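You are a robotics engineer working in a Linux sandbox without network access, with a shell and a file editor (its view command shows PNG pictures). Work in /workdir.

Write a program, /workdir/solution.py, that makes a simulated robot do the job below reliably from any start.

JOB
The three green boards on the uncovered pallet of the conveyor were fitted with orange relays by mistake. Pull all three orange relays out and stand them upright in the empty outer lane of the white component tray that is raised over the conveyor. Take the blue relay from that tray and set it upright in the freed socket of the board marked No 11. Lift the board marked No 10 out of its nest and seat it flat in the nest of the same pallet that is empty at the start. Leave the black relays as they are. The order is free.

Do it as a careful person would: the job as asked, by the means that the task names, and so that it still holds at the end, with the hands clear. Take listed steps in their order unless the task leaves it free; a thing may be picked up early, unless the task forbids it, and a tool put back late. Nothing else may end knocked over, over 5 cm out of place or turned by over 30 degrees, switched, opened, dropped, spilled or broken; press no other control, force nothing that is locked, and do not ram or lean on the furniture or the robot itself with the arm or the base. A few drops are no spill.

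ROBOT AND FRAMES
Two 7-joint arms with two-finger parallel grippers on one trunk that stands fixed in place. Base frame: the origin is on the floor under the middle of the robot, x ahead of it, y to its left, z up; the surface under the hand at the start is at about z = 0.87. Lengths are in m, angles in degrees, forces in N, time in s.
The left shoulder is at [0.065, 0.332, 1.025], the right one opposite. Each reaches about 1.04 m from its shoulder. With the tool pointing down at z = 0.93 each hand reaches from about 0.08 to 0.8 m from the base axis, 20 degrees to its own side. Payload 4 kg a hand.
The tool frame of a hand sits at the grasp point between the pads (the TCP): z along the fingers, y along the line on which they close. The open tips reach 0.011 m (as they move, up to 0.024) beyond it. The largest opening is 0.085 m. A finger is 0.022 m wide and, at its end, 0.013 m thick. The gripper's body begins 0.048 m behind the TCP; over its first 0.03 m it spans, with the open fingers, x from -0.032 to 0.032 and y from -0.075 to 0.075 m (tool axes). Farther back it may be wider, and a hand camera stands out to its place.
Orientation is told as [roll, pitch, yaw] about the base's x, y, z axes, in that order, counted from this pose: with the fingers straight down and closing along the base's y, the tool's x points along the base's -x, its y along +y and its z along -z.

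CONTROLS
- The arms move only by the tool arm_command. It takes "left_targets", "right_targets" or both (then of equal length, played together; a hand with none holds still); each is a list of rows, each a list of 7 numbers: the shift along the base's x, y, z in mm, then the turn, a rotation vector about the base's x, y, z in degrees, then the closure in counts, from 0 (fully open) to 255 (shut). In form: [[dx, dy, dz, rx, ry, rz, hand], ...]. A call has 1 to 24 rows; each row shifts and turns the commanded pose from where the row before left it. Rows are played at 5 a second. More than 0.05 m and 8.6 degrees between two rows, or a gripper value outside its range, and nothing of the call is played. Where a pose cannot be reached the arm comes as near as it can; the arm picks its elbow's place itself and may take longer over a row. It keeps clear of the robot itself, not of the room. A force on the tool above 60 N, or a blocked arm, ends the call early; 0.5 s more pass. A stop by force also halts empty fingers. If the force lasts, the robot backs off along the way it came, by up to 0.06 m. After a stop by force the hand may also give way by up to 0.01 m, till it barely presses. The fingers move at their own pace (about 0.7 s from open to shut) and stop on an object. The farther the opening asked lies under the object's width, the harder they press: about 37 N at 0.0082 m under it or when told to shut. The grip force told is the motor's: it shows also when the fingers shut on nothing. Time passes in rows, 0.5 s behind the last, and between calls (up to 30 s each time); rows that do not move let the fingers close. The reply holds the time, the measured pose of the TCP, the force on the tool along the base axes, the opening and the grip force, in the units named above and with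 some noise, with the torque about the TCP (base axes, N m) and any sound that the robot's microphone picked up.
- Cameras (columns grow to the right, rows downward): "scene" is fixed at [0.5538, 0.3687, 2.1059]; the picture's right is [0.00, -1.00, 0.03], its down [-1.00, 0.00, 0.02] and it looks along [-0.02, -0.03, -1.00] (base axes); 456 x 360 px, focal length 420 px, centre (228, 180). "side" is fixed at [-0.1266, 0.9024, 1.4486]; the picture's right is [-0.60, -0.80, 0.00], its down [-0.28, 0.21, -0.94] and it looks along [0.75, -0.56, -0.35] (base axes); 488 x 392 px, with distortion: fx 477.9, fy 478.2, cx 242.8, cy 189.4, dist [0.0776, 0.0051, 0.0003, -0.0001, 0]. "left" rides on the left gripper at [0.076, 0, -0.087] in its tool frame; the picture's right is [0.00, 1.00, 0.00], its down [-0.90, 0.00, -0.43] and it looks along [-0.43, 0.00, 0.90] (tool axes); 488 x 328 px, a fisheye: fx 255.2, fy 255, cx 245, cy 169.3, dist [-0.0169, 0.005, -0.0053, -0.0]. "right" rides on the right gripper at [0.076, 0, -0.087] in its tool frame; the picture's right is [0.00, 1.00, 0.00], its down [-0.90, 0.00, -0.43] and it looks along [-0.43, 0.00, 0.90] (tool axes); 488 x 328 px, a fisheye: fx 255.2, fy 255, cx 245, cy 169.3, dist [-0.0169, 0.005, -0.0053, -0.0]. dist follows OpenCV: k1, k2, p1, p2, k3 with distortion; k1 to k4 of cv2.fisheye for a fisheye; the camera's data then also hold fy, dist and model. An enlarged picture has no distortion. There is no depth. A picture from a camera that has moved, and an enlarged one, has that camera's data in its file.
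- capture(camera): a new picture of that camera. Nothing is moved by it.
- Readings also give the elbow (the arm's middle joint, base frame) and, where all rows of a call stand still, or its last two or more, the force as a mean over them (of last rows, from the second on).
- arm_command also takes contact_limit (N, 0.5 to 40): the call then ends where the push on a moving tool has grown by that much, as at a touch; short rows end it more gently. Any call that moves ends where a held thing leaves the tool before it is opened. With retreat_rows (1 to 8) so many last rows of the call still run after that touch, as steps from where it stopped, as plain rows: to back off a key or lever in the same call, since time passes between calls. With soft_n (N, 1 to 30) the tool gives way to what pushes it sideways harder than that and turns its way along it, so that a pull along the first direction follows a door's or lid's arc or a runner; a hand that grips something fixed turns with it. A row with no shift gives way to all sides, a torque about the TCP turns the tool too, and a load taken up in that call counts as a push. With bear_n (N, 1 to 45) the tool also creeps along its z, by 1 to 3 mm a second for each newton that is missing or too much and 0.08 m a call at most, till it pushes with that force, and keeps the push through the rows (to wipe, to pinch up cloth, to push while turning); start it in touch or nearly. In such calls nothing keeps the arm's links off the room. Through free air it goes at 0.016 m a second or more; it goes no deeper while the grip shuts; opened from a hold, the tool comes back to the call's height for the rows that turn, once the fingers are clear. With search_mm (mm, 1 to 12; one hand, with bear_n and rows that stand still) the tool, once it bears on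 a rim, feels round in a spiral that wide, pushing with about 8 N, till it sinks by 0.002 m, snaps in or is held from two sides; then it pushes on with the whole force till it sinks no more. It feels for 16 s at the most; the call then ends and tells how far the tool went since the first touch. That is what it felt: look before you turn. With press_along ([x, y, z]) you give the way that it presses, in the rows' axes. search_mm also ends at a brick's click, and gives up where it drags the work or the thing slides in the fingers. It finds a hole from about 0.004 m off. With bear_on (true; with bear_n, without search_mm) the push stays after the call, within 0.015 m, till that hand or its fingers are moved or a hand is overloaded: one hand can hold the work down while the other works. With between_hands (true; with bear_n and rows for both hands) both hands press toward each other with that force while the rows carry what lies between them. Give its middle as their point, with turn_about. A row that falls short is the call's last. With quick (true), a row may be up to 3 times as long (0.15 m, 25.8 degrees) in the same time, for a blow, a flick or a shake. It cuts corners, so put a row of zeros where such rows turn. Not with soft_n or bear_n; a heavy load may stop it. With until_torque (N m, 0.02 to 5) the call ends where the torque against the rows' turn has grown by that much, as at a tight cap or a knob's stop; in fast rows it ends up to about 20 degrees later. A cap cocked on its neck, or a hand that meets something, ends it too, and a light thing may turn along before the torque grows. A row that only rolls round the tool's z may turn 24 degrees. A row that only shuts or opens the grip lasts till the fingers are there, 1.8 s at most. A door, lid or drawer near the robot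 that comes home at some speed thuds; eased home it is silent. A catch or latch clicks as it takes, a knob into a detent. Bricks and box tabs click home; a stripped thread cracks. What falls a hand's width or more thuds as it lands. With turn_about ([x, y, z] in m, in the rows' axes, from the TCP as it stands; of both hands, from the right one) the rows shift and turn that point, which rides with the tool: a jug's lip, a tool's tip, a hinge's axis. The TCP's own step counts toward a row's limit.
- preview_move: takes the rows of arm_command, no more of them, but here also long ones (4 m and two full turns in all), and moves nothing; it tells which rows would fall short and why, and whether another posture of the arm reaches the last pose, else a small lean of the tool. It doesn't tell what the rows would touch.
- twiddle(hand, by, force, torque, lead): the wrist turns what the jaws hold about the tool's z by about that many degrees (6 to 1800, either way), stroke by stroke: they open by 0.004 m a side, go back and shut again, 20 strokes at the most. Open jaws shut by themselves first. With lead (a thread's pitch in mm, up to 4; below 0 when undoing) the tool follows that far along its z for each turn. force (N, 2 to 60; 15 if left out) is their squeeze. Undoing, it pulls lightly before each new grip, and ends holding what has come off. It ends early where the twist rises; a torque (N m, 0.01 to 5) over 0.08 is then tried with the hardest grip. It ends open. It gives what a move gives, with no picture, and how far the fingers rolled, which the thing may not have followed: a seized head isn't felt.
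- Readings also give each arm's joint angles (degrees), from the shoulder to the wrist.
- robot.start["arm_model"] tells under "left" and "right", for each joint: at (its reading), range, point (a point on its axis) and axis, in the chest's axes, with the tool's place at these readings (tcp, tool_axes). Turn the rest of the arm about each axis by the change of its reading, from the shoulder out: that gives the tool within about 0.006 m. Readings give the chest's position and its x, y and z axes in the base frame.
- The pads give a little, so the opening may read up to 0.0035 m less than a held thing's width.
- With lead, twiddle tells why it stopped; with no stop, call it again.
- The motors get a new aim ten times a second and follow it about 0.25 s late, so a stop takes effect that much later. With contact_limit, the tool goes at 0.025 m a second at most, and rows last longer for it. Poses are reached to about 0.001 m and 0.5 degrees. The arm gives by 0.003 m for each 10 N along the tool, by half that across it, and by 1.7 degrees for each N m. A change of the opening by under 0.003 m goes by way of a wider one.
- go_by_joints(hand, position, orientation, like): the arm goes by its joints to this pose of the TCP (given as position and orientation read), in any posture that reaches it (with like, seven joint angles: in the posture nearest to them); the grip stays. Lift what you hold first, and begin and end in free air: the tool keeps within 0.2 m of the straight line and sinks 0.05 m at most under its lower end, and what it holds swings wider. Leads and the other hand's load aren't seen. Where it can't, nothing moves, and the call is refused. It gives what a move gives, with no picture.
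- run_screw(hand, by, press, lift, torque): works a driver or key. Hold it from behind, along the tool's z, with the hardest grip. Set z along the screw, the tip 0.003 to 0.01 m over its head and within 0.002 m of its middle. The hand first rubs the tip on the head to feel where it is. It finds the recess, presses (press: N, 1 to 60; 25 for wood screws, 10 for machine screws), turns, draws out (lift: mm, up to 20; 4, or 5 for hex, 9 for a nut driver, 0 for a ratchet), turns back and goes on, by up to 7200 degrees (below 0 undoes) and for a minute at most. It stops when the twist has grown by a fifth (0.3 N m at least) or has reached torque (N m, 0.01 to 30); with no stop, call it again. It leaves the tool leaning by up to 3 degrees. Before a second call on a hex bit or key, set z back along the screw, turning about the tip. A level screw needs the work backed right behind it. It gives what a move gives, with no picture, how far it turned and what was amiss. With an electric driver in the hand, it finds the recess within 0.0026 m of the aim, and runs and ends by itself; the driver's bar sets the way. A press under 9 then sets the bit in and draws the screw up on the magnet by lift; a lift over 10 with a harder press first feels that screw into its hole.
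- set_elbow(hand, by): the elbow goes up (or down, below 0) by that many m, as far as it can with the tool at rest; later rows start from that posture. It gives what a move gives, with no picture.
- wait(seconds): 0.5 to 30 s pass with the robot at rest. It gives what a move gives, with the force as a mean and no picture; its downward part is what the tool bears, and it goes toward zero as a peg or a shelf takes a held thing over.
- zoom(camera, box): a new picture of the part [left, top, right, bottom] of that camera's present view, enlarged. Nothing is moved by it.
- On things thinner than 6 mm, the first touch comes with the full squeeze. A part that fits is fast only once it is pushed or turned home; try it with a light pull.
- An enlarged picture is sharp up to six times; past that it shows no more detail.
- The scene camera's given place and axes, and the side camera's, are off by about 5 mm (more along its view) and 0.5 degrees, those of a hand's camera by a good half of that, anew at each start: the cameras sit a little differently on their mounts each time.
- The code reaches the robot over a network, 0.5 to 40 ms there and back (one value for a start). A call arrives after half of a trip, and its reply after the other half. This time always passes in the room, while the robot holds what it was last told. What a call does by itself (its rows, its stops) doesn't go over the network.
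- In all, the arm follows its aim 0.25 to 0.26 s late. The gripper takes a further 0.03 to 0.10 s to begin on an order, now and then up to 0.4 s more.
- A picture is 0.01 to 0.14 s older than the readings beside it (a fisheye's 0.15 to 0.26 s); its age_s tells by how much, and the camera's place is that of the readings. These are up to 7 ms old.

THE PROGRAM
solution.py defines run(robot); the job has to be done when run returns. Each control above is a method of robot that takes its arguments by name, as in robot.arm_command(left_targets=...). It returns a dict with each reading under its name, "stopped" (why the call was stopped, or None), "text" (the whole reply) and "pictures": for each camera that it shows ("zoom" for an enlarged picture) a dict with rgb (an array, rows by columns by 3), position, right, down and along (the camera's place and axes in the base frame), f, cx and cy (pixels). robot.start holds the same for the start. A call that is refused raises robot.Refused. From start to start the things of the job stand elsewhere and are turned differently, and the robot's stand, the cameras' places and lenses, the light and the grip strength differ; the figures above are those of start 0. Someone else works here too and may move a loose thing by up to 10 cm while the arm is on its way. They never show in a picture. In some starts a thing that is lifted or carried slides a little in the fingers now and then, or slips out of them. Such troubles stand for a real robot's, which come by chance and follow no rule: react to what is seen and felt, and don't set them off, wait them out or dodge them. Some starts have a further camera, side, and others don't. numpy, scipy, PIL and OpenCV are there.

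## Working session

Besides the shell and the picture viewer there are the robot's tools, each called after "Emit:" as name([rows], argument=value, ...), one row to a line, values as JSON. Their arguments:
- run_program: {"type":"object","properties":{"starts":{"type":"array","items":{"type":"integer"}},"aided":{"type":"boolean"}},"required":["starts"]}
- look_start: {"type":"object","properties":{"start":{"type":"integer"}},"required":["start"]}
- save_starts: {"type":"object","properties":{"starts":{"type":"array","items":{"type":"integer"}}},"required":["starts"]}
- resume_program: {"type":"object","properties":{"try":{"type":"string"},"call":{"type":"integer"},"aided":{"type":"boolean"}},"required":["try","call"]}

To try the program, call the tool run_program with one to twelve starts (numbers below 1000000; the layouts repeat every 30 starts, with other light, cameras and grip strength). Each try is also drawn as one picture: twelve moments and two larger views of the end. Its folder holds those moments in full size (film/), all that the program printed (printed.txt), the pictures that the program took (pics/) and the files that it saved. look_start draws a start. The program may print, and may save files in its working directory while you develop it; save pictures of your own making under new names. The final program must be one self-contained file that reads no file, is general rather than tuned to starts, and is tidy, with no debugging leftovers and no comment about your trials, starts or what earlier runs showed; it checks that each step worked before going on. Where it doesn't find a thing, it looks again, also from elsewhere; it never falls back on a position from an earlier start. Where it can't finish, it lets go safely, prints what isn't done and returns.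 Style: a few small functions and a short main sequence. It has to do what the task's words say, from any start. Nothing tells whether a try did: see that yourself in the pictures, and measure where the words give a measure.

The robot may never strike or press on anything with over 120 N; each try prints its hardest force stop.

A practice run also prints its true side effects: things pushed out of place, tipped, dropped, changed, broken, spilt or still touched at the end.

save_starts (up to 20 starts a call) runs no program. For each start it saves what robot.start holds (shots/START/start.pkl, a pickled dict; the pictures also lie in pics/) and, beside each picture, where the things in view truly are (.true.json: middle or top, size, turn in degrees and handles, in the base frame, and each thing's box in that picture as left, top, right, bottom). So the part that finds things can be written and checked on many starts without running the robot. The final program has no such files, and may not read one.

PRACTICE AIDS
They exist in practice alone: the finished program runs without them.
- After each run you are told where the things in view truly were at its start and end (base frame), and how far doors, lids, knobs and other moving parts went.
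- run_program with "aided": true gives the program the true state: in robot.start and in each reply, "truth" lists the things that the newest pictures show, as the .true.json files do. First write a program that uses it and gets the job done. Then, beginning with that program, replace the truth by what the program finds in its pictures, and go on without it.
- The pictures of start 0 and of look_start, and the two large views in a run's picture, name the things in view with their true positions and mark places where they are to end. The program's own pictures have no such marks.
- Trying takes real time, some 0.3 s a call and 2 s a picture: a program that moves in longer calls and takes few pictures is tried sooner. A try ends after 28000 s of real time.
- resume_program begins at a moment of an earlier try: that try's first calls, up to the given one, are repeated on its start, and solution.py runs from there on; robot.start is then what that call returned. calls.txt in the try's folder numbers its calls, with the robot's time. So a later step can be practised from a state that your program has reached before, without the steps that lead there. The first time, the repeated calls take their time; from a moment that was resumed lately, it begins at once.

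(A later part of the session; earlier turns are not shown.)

Emit:
run_program(starts=[1,2,3,4,5,6], aided=true)

```text
start 1: the program crashed; ended at 10 s after 3 calls; force stops 0; side effects: none; picture: runs/006_start1/film.png
truly, at the start (base frame, m): relay middle [0.524, 0.3, 0.948], turned -90.0 degrees; third lane of the cell component tray top [0.631, 0.602, 1.064], turned -90.0 degrees; relay middle [0.674, 0.3, 0.948], turned -90.0 degrees; relay middle [0.524, 0.113, 0.948], turned -90.0 degrees; relay middle [0.551, 0.714, 1.079], turned -90.0 degrees; relay socket of board No 11 top [0.674, 0.3, 0.933], turned -90.0 degrees; circuit board middle [0.522, 0.061, 0.941], turned -90.0 degrees; back right nest of pallet 3 top [0.672, 0.061, 0.931], turned -90.0 degrees; main switch middle [0.295, -0.335, 0.79], turned to 90.0 degrees (shut 0.0, open 90.0); emergency stop cover middle [0.291, 0.244, 0.903], turned to -0.0 degrees (shut 0.0, open 135.0); conveyor direction switch middle [0.292, 0.323, 0.885], turned to 0.0 degrees (shut -45.0, open 45.0); conveyor emergency stop middle [0.292, 0.244, 0.897], slid to 0.0 (shut 0.0, open 0.007); conveyor key switch middle [0.292, 0.287, 0.885], turned to 0.0 degrees (shut 0.0, open 90.0); conveyor start button middle [0.292, 0.36, 0.875], slid to -0.0 (shut 0.0, open 0.004); conveyor stop button middle [0.292, 0.398, 0.875], slid to -0.0 (shut 0.0, open 0.004); circuit board middle [0.522, 0.248, 0.941], turned -90.0 degrees
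truly, at the end (base frame, m): relay middle [0.524, 0.3, 0.948], turned -90.0 degrees; third lane of the cell component tray top [0.631, 0.602, 1.064], turned -90.0 degrees; relay middle [0.674, 0.3, 0.948], turned -90.0 degrees; relay middle [0.524, 0.113, 0.948], turned -90.0 degrees; relay middle [0.551, 0.714, 1.079], turned -90.0 degrees; relay socket of board No 11 top [0.674, 0.3, 0.933], turned -90.0 degrees; circuit board middle [0.522, 0.061, 0.941], turned -90.0 degrees; back right nest of pallet 3 top [0.672, 0.061, 0.931], turned -90.0 degrees; circuit board middle [0.672, 0.248, 0.941], turned -90.0 degrees; circuit board middle [0.522, 0.248, 0.941], turned -90.0 degrees; board pallet middle [0.597, 0.162, 0.945], turned -90.0 degrees; circuit board middle [0.672, 0.602, 0.941], turned -90.0 degrees; main switch middle [0.295, -0.335, 0.79], turned to 90.0 degrees (shut 0.0, open 90.0); circuit board middle [0.522, 0.602, 0.941], turned -90.0 degrees; emergency stop cover middle [0.291, 0.244, 0.903], turned to -0.0 degrees (shut 0.0, open 135.0); conveyor emergency stop middle [0.292, 0.244, 0.897], slid to 0.0 (shut 0.0, open 0.007)
truly, parts that move: main switch turns from 0 (shut) to 90 (open) degrees: 90 at the start, 90 to 90 on the way, 90 at the end; emergency stop cover turns from 0 (shut) to 135 (open) degrees: -0 at the start, -0 to -0 on the way, -0 at the end; conveyor direction switch turns from -45 (shut) to 45 (open) degrees: 0 at the start, 0 to 0 on the way, 0 at the end; conveyor emergency stop slides from 0 (shut) to 7 (open) mm: 0 at the start, 0 to 0 on the way, 0 at the end; conveyor key switch turns from 0 (shut) to 90 (open) degrees: 0 at the start, 0 to 0 on the way, 0 at the end; conveyor start button slides from 0 (shut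) to 4 (open) mm: -0 at the start, -0 to -0 on the way, -0 at the end; conveyor stop button slides from 0 (shut) to 4 (open) mm: -0 at the start, -0 to -0 on the way, -0 at the end
joints 7.0 [0.4496, 0.2497, 1.2] [-0.2, 30.1, 180.0] F [-0.4, 0.7, 0.4] M [0.0, 0.0, -0.03] w 0.0853 0.1 None []
 10.0 [0.6675, 0.3007, 1.0245] [0.0, 29.9, -180.0] F [0.7, 0.5, -0.2] M [0.0, 0.03, 0.01] w 0.0463 0.2 None []
Traceback (most recent call last):
  File "solution.py", line 69, in run
    pick(p)
    ~~~~^^^
  File "solution.py", line 56, in pick
    t = nearest(a.cap(), 'relay', p); c = np.array(t['centre']); print('## pick', p, t)
  File "solution.py", line 42, in nearest
    return min(things(r, name), key=lambda t: np.linalg.norm(np.array(t['centre']) - p))
  File "solution.py", line 42, in <lambda>
    return min(things(r, name), key=lambda t: np.linalg.norm(np.array(t['centre']) - p))
                                                                      ~^^^^^^^^^^
KeyError: 'centre'

start 2: the program crashed; ended at 10 s after 3 calls; force stops 0; side effects: none; picture: runs/006_start2/film.png
truly, at the start (base frame, m): relay middle [0.474, 0.3, 0.948], turned -90.0 degrees; third lane of the cell component tray top [0.581, 0.601, 1.064], turned -90.0 degrees; relay middle [0.624, 0.3, 0.948], turned -90.0 degrees; relay middle [0.474, 0.113, 0.948], turned -90.0 degrees; relay middle [0.501, 0.713, 1.079], turned -90.0 degrees; relay socket of board No 11 top [0.624, 0.3, 0.933], turned -90.0 degrees; circuit board middle [0.472, 0.061, 0.941], turned -90.0 degrees; back right nest of pallet 3 top [0.622, 0.061, 0.931], turned -90.0 degrees; main switch middle [0.245, -0.335, 0.79], turned to 90.0 degrees (shut 0.0, open 90.0); relay middle [0.451,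 0.776, 1.079], turned -91.0 degrees; conveyor stop button middle [0.242, 0.398, 0.875], slid to -0.0 (shut 0.0, open 0.004); circuit board middle [0.472, 0.602, 0.941], turned -90.0 degrees; conveyor start button middle [0.242, 0.36, 0.875], slid to -0.0 (shut 0.0, open 0.004); conveyor direction switch middle [0.242, 0.323, 0.885], turned to 0.0 degrees (shut -45.0, open 45.0); cell component tray middle [0.581, 0.693, 1.071], turned -90.0 degrees; relay middle [0.502, 0.776, 1.079], turned -90.0 degrees
truly, at the end (base frame, m): relay middle [0.474, 0.3, 0.948], turned -90.0 degrees; third lane of the cell component tray top [0.581, 0.601, 1.064], turned -90.0 degrees; relay middle [0.624, 0.3, 0.948], turned -90.0 degrees; relay middle [0.474, 0.113, 0.948], turned -90.0 degrees; relay middle [0.501, 0.713, 1.079], turned -90.0 degrees; relay socket of board No 11 top [0.624, 0.3, 0.933], turned -90.0 degrees; circuit board middle [0.472, 0.061, 0.941], turned -90.0 degrees; back right nest of pallet 3 top [0.622, 0.061, 0.931], turned -90.0 degrees; circuit board middle [0.622, 0.248, 0.941], turned -90.0 degrees; circuit board middle [0.472, 0.248, 0.941], turned -90.0 degrees; board pallet middle [0.547, 0.162, 0.945], turned -90.0 degrees; circuit board middle [0.622, 0.602, 0.941], turned -90.0 degrees; circuit board middle [0.472, 0.602, 0.941], turned -90.0 degrees; main switch middle [0.245, -0.335, 0.79], turned to 90.0 degrees (shut 0.0, open 90.0); emergency stop cover middle [0.241, 0.244, 0.903], turned to -0.0 degrees (shut 0.0, open 135.0); conveyor emergency stop middle [0.242, 0.244, 0.897], slid to 0.0 (shut 0.0, open 0.007)
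truly, parts that move: main switch turns from 0 (shut) to 90 (open) degrees: 90 at the start, 90 to 90 on the way, 90 at the end; conveyor stop button slides from 0 (shut) to 4 (open) mm: -0 at the start, -0 to -0 on the way, -0 at the end; conveyor start button slides from 0 (shut) to 4 (open) mm: -0 at the start, -0 to -0 on the way, -0 at the end; conveyor direction switch turns from -45 (shut) to 45 (open) degrees: 0 at the start, 0 to 0 on the way, 0 at the end; emergency stop cover turns from 0 (shut) to 135 (open) degrees: -0 at the start, -0 to -0 on the way, -0 at the end; conveyor emergency stop slides from 0 (shut) to 7 (open) mm: 0 at the start, 0 to 0 on the way, 0 at the end; conveyor key switch turns from 0 (shut) to 90 (open) degrees: 0 at the start, 0 to 0 on the way, 0 at the end
joints 7.7 [0.4499, 0.25, 1.1999] [0.1, 30.1, 180.0] F [0.2, 0.1, 0.6] M [-0.02, -0.04, -0.04] w 0.0855 0.1 None []
 9.7 [0.6149, 0.2992, 1.0233] [0.2, 30.0, 179.9] F [-0.4, 0.2, 0.9] M [0.01, -0.01, -0.01] w 0.0467 0.0 None []
Traceback (most recent call last):
  File "solution.py", line 69, in run
    pick(p)
    ~~~~^^^
  File "solution.py", line 56, in pick
    t = nearest(a.cap(), 'relay', p); c = np.array(t['centre']); print('## pick', p, t)
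  File "solution.py", line 42, in nearest
    return min(things(r, name), key=lambda t: np.linalg.norm(np.array(t['centre']) - p))
  File "solution.py", line 42, in <lambda>
    return min(things(r, name), key=lambda t: np.linalg.norm(np.array(t['centre']) - p))
                                                                      ~^^^^^^^^^^
KeyError: 'centre'

start 3: the program crashed; ended at 11 s after 3 calls; force stops 0; side effects: none; picture: runs/006_start3/film.png
truly, at the start (base frame, m): relay middle [0.524, 0.35, 0.948], turned -90.0 degrees; third lane of the cell component tray top [0.631, 0.679, 1.064], turned -90.0 degrees; relay middle [0.674, 0.35, 0.948], turned -90.0 degrees; relay middle [0.524, 0.163, 0.948], turned -90.0 degrees; relay middle [0.551, 0.791, 1.079], turned -90.0 degrees; relay socket of board No 11 top [0.674, 0.35, 0.933], turned -90.0 degrees; circuit board middle [0.522, 0.111, 0.941], turned -90.0 degrees; back right nest of pallet 3 top [0.672, 0.111, 0.931], turned -90.0 degrees; emergency stop cover middle [0.291, 0.294, 0.903], turned to -0.0 degrees (shut 0.0, open 135.0); main switch middle [0.295, -0.285, 0.79], turned to 90.0 degrees (shut 0.0, open 90.0); conveyor emergency stop middle [0.292, 0.294, 0.897], slid to 0.0 (shut 0.0, open 0.007); conveyor key switch middle [0.292, 0.337, 0.885], turned to 0.0 degrees (shut 0.0, open 90.0); conveyor direction switch middle [0.292, 0.373, 0.885], turned to 0.0 degrees (shut -45.0, open 45.0); circuit board middle [0.522, 0.298, 0.941], turned -90.0 degrees; conveyor start button middle [0.292, 0.41, 0.875], slid to -0.0 (shut 0.0, open 0.004); conveyor stop button middle [0.292, 0.448, 0.875], slid to -0.0 (shut 0.0, open 0.004)
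truly, at the end (base frame, m): relay middle [0.524, 0.35, 0.948], turned -90.0 degrees; third lane of the cell component tray top [0.631, 0.679, 1.064], turned -90.0 degrees; relay middle [0.674, 0.35, 0.948], turned -90.0 degrees; relay middle [0.524, 0.163, 0.948], turned -90.0 degrees; relay middle [0.551, 0.791, 1.079], turned -90.0 degrees; relay socket of board No 11 top [0.674, 0.35, 0.933], turned -90.0 degrees; circuit board middle [0.522, 0.111, 0.941], turned -90.0 degrees; back right nest of pallet 3 top [0.672, 0.111, 0.931], turned -90.0 degrees; circuit board middle [0.672, 0.298, 0.941], turned -90.0 degrees; board pallet middle [0.597, 0.212, 0.945], turned -90.0 degrees; circuit board middle [0.522, 0.298, 0.941], turned -90.0 degrees; circuit board middle [0.672, 0.652, 0.941], turned -90.0 degrees; circuit board middle [0.522, 0.652, 0.941], turned -90.0 degrees; main switch middle [0.295, -0.285, 0.79], turned to 90.0 degrees (shut 0.0, open 90.0); emergency stop cover middle [0.291, 0.294, 0.903], turned to -0.0 degrees (shut 0.0, open 135.0); conveyor emergency stop middle [0.292, 0.294, 0.897], slid to 0.0 (shut 0.0, open 0.007)
truly, parts that move: emergency stop cover turns from 0 (shut) to 135 (open) degrees: -0 at the start, -0 to -0 on the way, -0 at the end; main switch turns from 0 (shut) to 90 (open) degrees: 90 at the start, 90 to 90 on the way, 90 at the end; conveyor emergency stop slides from 0 (shut) to 7 (open) mm: 0 at the start, 0 to 0 on the way, 0 at the end; conveyor key switch turns from 0 (shut) to 90 (open) degrees: 0 at the start, 0 to 0 on the way, 0 at the end; conveyor direction switch turns from -45 (shut) to 45 (open) degrees: 0 at the start, 0 to 0 on the way, 0 at the end; conveyor start button slides from 0 (shut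) to 4 (open) mm: -0 at the start, -0 to -0 on the way, -0 at the end; conveyor stop button slides from 0 (shut) to 4 (open) mm: -0 at the start, -0 to -0 on the way, -0 at the end
joints 7.7 [0.4497, 0.25, 1.2004] [0.2, 30.0, -179.8] F [0.6, 0.0, 0.8] M [0.04, -0.05, 0.0] w 0.0851 0.0 None []
 10.6 [0.666, 0.3475, 1.023] [-0.3, 29.9, 179.9] F [-0.5, 0.2, -0.4] M [-0.03, 0.01, 0.03] w 0.0465 0.0 None []
Traceback (most recent call last):
  File "solution.py", line 69, in run
    pick(p)
    ~~~~^^^
  File "solution.py", line 56, in pick
    t = nearest(a.cap(), 'relay', p); c = np.array(t['centre']); print('## pick', p, t)
  File "solution.py", line 42, in nearest
    return min(things(r, name), key=lambda t: np.linalg.norm(np.array(t['centre']) - p))
  File "solution.py", line 42, in <lambda>
    return min(things(r, name), key=lambda t: np.linalg.norm(np.array(t['centre']) - p))
                                                                      ~^^^^^^^^^^
KeyError: 'centre'

start 4: the program crashed; ended at 11 s after 3 calls; force stops 0; side effects: none; picture: runs/006_start4/film.png
truly, at the start (base frame, m): relay middle [0.524, 0.3, 0.948], turned -90.0 degrees; third lane of the cell component tray top [0.631, 0.601, 1.064], turned -90.0 degrees; relay middle [0.674, 0.3, 0.948], turned -90.0 degrees; relay middle [0.524, 0.113, 0.948], turned -90.0 degrees; relay middle [0.551, 0.713, 1.079], turned -90.0 degrees; relay socket of board No 11 top [0.674, 0.3, 0.933], turned -90.0 degrees; circuit board middle [0.522, 0.061, 0.941], turned -90.0 degrees; back right nest of pallet 3 top [0.672, 0.061, 0.931], turned -90.0 degrees; main switch middle [0.295, -0.335, 0.79], turned to 90.0 degrees (shut 0.0, open 90.0); emergency stop cover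 middle [0.291, 0.244, 0.903], turned to -0.0 degrees (shut 0.0, open 135.0); conveyor emergency stop middle [0.292, 0.244, 0.897], slid to 0.0 (shut 0.0, open 0.007); conveyor key switch middle [0.292, 0.287, 0.885], turned to 0.0 degrees (shut 0.0, open 90.0); conveyor direction switch middle [0.292, 0.323, 0.885], turned to 0.0 degrees (shut -45.0, open 45.0); conveyor start button middle [0.292, 0.36, 0.875], slid to -0.0 (shut 0.0, open 0.004); conveyor stop button middle [0.292, 0.398, 0.875], slid to -0.0 (shut 0.0, open 0.004); circuit board middle [0.522, 0.248, 0.941], turned -90.0 degrees
truly, at the end (base frame, m): relay middle [0.524, 0.3, 0.948], turned -90.0 degrees; third lane of the cell component tray top [0.631, 0.601, 1.064], turned -90.0 degrees; relay middle [0.674, 0.3, 0.948], turned -90.0 degrees; relay middle [0.524, 0.113, 0.948], turned -90.0 degrees; relay middle [0.551, 0.713, 1.079], turned -90.0 degrees; relay socket of board No 11 top [0.674, 0.3, 0.933], turned -90.0 degrees; circuit board middle [0.522, 0.061, 0.941], turned -90.0 degrees; back right nest of pallet 3 top [0.672, 0.061, 0.931], turned -90.0 degrees; circuit board middle [0.672, 0.248, 0.941], turned -90.0 degrees; circuit board middle [0.522, 0.248, 0.941], turned -90.0 degrees; board pallet middle [0.597, 0.162, 0.945], turned -90.0 degrees; circuit board middle [0.672, 0.602, 0.941], turned -90.0 degrees; main switch middle [0.295, -0.335, 0.79], turned to 90.0 degrees (shut 0.0, open 90.0); circuit board middle [0.522, 0.602, 0.941], turned -90.0 degrees; emergency stop cover middle [0.291, 0.244, 0.903], turned to -0.0 degrees (shut 0.0, open 135.0); conveyor emergency stop middle [0.292, 0.244, 0.897], slid to 0.0 (shut 0.0, open 0.007)
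truly, parts that move: main switch turns from 0 (shut) to 90 (open) degrees: 90 at the start, 90 to 90 on the way, 90 at the end; emergency stop cover turns from 0 (shut) to 135 (open) degrees: -0 at the start, -0 to -0 on the way, -0 at the end; conveyor emergency stop slides from 0 (shut) to 7 (open) mm: 0 at the start, 0 to 0 on the way, 0 at the end; conveyor key switch turns from 0 (shut) to 90 (open) degrees: 0 at the start, 0 to 0 on the way, 0 at the end; conveyor direction switch turns from -45 (shut) to 45 (open) degrees: 0 at the start, 0 to 0 on the way, 0 at the end; conveyor start button slides from 0 (shut) to 4 (open) mm: -0 at the start, -0 to -0 on the way, -0 at the end; conveyor stop button slides from 0 (shut) to 4 (open) mm: -0 at the start, -0 to -0 on the way, -0 at the end
joints 9.2 [0.4499, 0.2501, 1.2006] [-0.2, 30.1, 179.7] F [-0.2, 0.0, -0.4] M [0.02, 0.01, 0.01] w 0.0852 0.1 None []
 11.4 [0.6671, 0.3004, 1.0226] [0.4, 30.0, -179.7] F [-0.7, 0.7, 2.1] M [0.0, 0.05, 0.03] w 0.0469 0.0 None []
Traceback (most recent call last):
  File "solution.py", line 69, in run
    pick(p)
    ~~~~^^^
  File "solution.py", line 56, in pick
    t = nearest(a.cap(), 'relay', p); c = np.array(t['centre']); print('## pick', p, t)
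  File "solution.py", line 42, in nearest
    return min(things(r, name), key=lambda t: np.linalg.norm(np.array(t['centre']) - p))
  File "solution.py", line 42, in <lambda>
    return min(things(r, name), key=lambda t: np.linalg.norm(np.array(t['centre']) - p))
                                                                      ~^^^^^^^^^^
KeyError: 'centre'

start 5: the program crashed; ended at 10 s after 3 calls; force stops 0; side effects: none; picture: runs/006_start5/film.png
truly, at the start (base frame, m): relay middle [0.524, 0.3, 0.948], turned -90.0 degrees; third lane of the cell component tray top [0.634, 0.617, 1.064], turned -90.0 degrees; relay middle [0.674, 0.3, 0.948], turned -90.0 degrees; relay middle [0.524, 0.113, 0.948], turned -90.0 degrees; relay middle [0.555, 0.73, 1.079], turned -90.0 degrees; relay socket of board No 11 top [0.674, 0.3, 0.933], turned -90.0 degrees; circuit board middle [0.522, 0.061, 0.941], turned -90.0 degrees; back right nest of pallet 3 top [0.672, 0.061, 0.931], turned -90.0 degrees; main switch middle [0.295, -0.335, 0.79], turned to 90.0 degrees (shut 0.0, open 90.0); conveyor direction switch middle [0.292, 0.323, 0.885], turned to 0.0 degrees (shut -45.0, open 45.0); emergency stop cover middle [0.291, 0.244, 0.903], turned to -0.0 degrees (shut 0.0, open 135.0); conveyor stop button middle [0.292, 0.398, 0.875], slid to -0.0 (shut 0.0, open 0.004); conveyor start button middle [0.292, 0.36, 0.875], slid to -0.0 (shut 0.0, open 0.004); conveyor key switch middle [0.292, 0.287, 0.885], turned to 0.0 degrees (shut 0.0, open 90.0); conveyor emergency stop middle [0.292, 0.244, 0.897], slid to 0.0 (shut 0.0, open 0.007); circuit board middle [0.522, 0.248, 0.941], turned -90.0 degrees
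truly, at the end (base frame, m): relay middle [0.524, 0.3, 0.948], turned -90.0 degrees; third lane of the cell component tray top [0.634, 0.617, 1.064], turned -90.0 degrees; relay middle [0.674, 0.3, 0.948], turned -90.0 degrees; relay middle [0.524, 0.113, 0.948], turned -90.0 degrees; relay middle [0.555, 0.73, 1.079], turned -90.0 degrees; relay socket of board No 11 top [0.674, 0.3, 0.933], turned -90.0 degrees; circuit board middle [0.522, 0.061, 0.941], turned -90.0 degrees; back right nest of pallet 3 top [0.672, 0.061, 0.931], turned -90.0 degrees; circuit board middle [0.672, 0.248, 0.941], turned -90.0 degrees; board pallet middle [0.597, 0.162, 0.945], turned -90.0 degrees; circuit board middle [0.522, 0.248, 0.941], turned -90.0 degrees; circuit board middle [0.672, 0.602, 0.941], turned -90.0 degrees; main switch middle [0.295, -0.335, 0.79], turned to 90.0 degrees (shut 0.0, open 90.0); circuit board middle [0.522, 0.602, 0.941], turned -90.0 degrees; emergency stop cover middle [0.291, 0.244, 0.903], turned to -0.0 degrees (shut 0.0, open 135.0); conveyor emergency stop middle [0.292, 0.244, 0.897], slid to 0.0 (shut 0.0, open 0.007)
truly, parts that move: main switch turns from 0 (shut) to 90 (open) degrees: 90 at the start, 90 to 90 on the way, 90 at the end; conveyor direction switch turns from -45 (shut) to 45 (open) degrees: 0 at the start, 0 to 0 on the way, 0 at the end; emergency stop cover turns from 0 (shut) to 135 (open) degrees: -0 at the start, -0 to -0 on the way, -0 at the end; conveyor stop button slides from 0 (shut) to 4 (open) mm: -0 at the start, -0 to -0 on the way, -0 at the end; conveyor start button slides from 0 (shut) to 4 (open) mm: -0 at the start, -0 to -0 on the way, -0 at the end; conveyor key switch turns from 0 (shut)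 to 90 (open) degrees: 0 at the start, 0 to 0 on the way, 0 at the end; conveyor emergency stop slides from 0 (shut) to 7 (open) mm: 0 at the start, 0 to 0 on the way, 0 at the end
joints 7.7 [0.4497, 0.2503, 1.1997] [0.0, 30.2, -179.9] F [-0.8, 0.3, 0.2] M [0.01, 0.01, -0.02] w 0.0852 0.0 None []
 9.8 [0.6689, 0.2998, 1.0228] [0.0, 29.8, -180.0] F [0.4, 0.6, 1.2] M [0.04, 0.02, -0.02] w 0.0462 0.1 None []
Traceback (most recent call last):
  File "solution.py", line 69, in run
    pick(p)
    ~~~~^^^
  File "solution.py", line 56, in pick
    t = nearest(a.cap(), 'relay', p); c = np.array(t['centre']); print('## pick', p, t)
  File "solution.py", line 42, in nearest
    return min(things(r, name), key=lambda t: np.linalg.norm(np.array(t['centre']) - p))
  File "solution.py", line 42, in <lambda>
    return min(things(r, name), key=lambda t: np.linalg.norm(np.array(t['centre']) - p))
                                                                      ~^^^^^^^^^^
KeyError: 'centre'

start 6: the program crashed; ended at 11 s after 3 calls; force stops 0; side effects: none; picture: runs/006_start6/film.png
truly, at the start (base frame, m): relay middle [0.524, 0.35, 0.948], turned -90.0 degrees; third lane of the cell component tray top [0.631, 0.658, 1.064], turned -90.0 degrees; relay middle [0.674, 0.35, 0.948], turned -90.0 degrees; relay middle [0.524, 0.163, 0.948], turned -90.0 degrees; relay middle [0.551, 0.77, 1.079], turned -90.0 degrees; relay socket of board No 11 top [0.674, 0.35, 0.933], turned -90.0 degrees; circuit board middle [0.522, 0.111, 0.941], turned -90.0 degrees; back right nest of pallet 3 top [0.672, 0.111, 0.931], turned -90.0 degrees; main switch middle [0.295, -0.285, 0.79], turned to 90.0 degrees (shut 0.0, open 90.0); emergency stop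 cover middle [0.291, 0.294, 0.903], turned to -0.0 degrees (shut 0.0, open 135.0); conveyor emergency stop middle [0.292, 0.294, 0.897], slid to 0.0 (shut 0.0, open 0.007); conveyor key switch middle [0.292, 0.337, 0.885], turned to 0.0 degrees (shut 0.0, open 90.0); conveyor direction switch middle [0.292, 0.373, 0.885], turned to 0.0 degrees (shut -45.0, open 45.0); conveyor start button middle [0.292, 0.41, 0.875], slid to -0.0 (shut 0.0, open 0.004); conveyor stop button middle [0.292, 0.448, 0.875], slid to -0.0 (shut 0.0, open 0.004); circuit board middle [0.522, 0.298, 0.941], turned -90.0 degrees
truly, at the end (base frame, m): relay middle [0.524, 0.35, 0.948], turned -90.0 degrees; third lane of the cell component tray top [0.631, 0.658, 1.064], turned -90.0 degrees; relay middle [0.674, 0.35, 0.948], turned -90.0 degrees; relay middle [0.524, 0.163, 0.948], turned -90.0 degrees; relay middle [0.551, 0.77, 1.079], turned -90.0 degrees; relay socket of board No 11 top [0.674, 0.35, 0.933], turned -90.0 degrees; circuit board middle [0.522, 0.111, 0.941], turned -90.0 degrees; back right nest of pallet 3 top [0.672, 0.111, 0.931], turned -90.0 degrees; circuit board middle [0.672, 0.298, 0.941], turned -90.0 degrees; circuit board middle [0.522, 0.298, 0.941], turned -90.0 degrees; board pallet middle [0.597, 0.212, 0.945], turned -90.0 degrees; circuit board middle [0.672, 0.652, 0.941], turned -90.0 degrees; circuit board middle [0.522, 0.652, 0.941], turned -90.0 degrees; main switch middle [0.295, -0.285, 0.79], turned to 90.0 degrees (shut 0.0, open 90.0); emergency stop cover middle [0.291, 0.294, 0.903], turned to -0.0 degrees (shut 0.0, open 135.0); conveyor emergency stop middle [0.292, 0.294, 0.897], slid to 0.0 (shut 0.0, open 0.007)
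truly, parts that move: main switch turns from 0 (shut) to 90 (open) degrees: 90 at the start, 90 to 90 on the way, 90 at the end; emergency stop cover turns from 0 (shut) to 135 (open) degrees: -0 at the start, -0 to -0 on the way, -0 at the end; conveyor emergency stop slides from 0 (shut) to 7 (open) mm: 0 at the start, 0 to 0 on the way, 0 at the end; conveyor key switch turns from 0 (shut) to 90 (open) degrees: 0 at the start, 0 to 0 on the way, 0 at the end; conveyor direction switch turns from -45 (shut) to 45 (open) degrees: 0 at the start, 0 to 0 on the way, 0 at the end; conveyor start button slides from 0 (shut) to 4 (open) mm: -0 at the start, -0 to -0 on the way, -0 at the end; conveyor stop button slides from 0 (shut) to 4 (open) mm: -0 at the start, -0 to -0 on the way, -0 at the end
joints 8.6 [0.4499, 0.2499, 1.1996] [0.0, 30.0, 180.0] F [0.2, 0.3, 1.3] M [-0.04, 0.0, 0.04] w 0.0852 0.1 None []
 10.7 [0.6659, 0.3495, 1.0211] [0.1, 29.9, -180.0] F [-0.5, 0.1, 0.3] M [-0.05, 0.04, -0.04] w 0.0471 0.0 None []
Traceback (most recent call last):
  File "solution.py", line 69, in run
    pick(p)
    ~~~~^^^
  File "solution.py", line 56, in pick
    t = nearest(a.cap(), 'relay', p); c = np.array(t['centre']); print('## pick', p, t)
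  File "solution.py", line 42, in nearest
    return min(things(r, name), key=lambda t: np.linalg.norm(np.array(t['centre']) - p))
  File "solution.py", line 42, in <lambda>
    return min(things(r, name), key=lambda t: np.linalg.norm(np.array(t['centre']) - p))
                                                                      ~^^^^^^^^^^
KeyError: 'centre'
```

```bash
cd /workdir; for D in $(ls -d runs/* | tail -6); do echo $D; grep "##\|!!\|reach" $D/printed.txt | sed "s/'name': 'relay', //; s/'size': \[[^]]*\], //; s/, 'foot_top_z.*//" | cut -c1-200; done
```

```text
runs/006_start1
    t = nearest(a.cap(), 'relay', p); c = np.array(t['centre']); print('## pick', p, t)
runs/006_start2
    t = nearest(a.cap(), 'relay', p); c = np.array(t['centre']); print('## pick', p, t)
runs/006_start3
    t = nearest(a.cap(), 'relay', p); c = np.array(t['centre']); print('## pick', p, t)
runs/006_start4
    t = nearest(a.cap(), 'relay', p); c = np.array(t['centre']); print('## pick', p, t)
runs/006_start5
    t = nearest(a.cap(), 'relay', p); c = np.array(t['centre']); print('## pick', p, t)
runs/006_start6
    t = nearest(a.cap(), 'relay', p); c = np.array(t['centre']); print('## pick', p, t)
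```

```bash
cd /workdir; sed -i "s/return min(things(r, name), key/return min([t for t in things(r, name) if 'centre' in t], key/" solution.py
sed -i "1i _log = open('log.txt', 'w')\nimport builtins\ndef print(*a): builtins.print(*a, file=_log, flush=True)" solution.py; head -5 solution.py
```

```text
_log = open('log.txt', 'w')
import builtins
def print(*a): builtins.print(*a, file=_log, flush=True)
import numpy as np, pickle
from scipy.spatial.transform import Rotation as Rot
```

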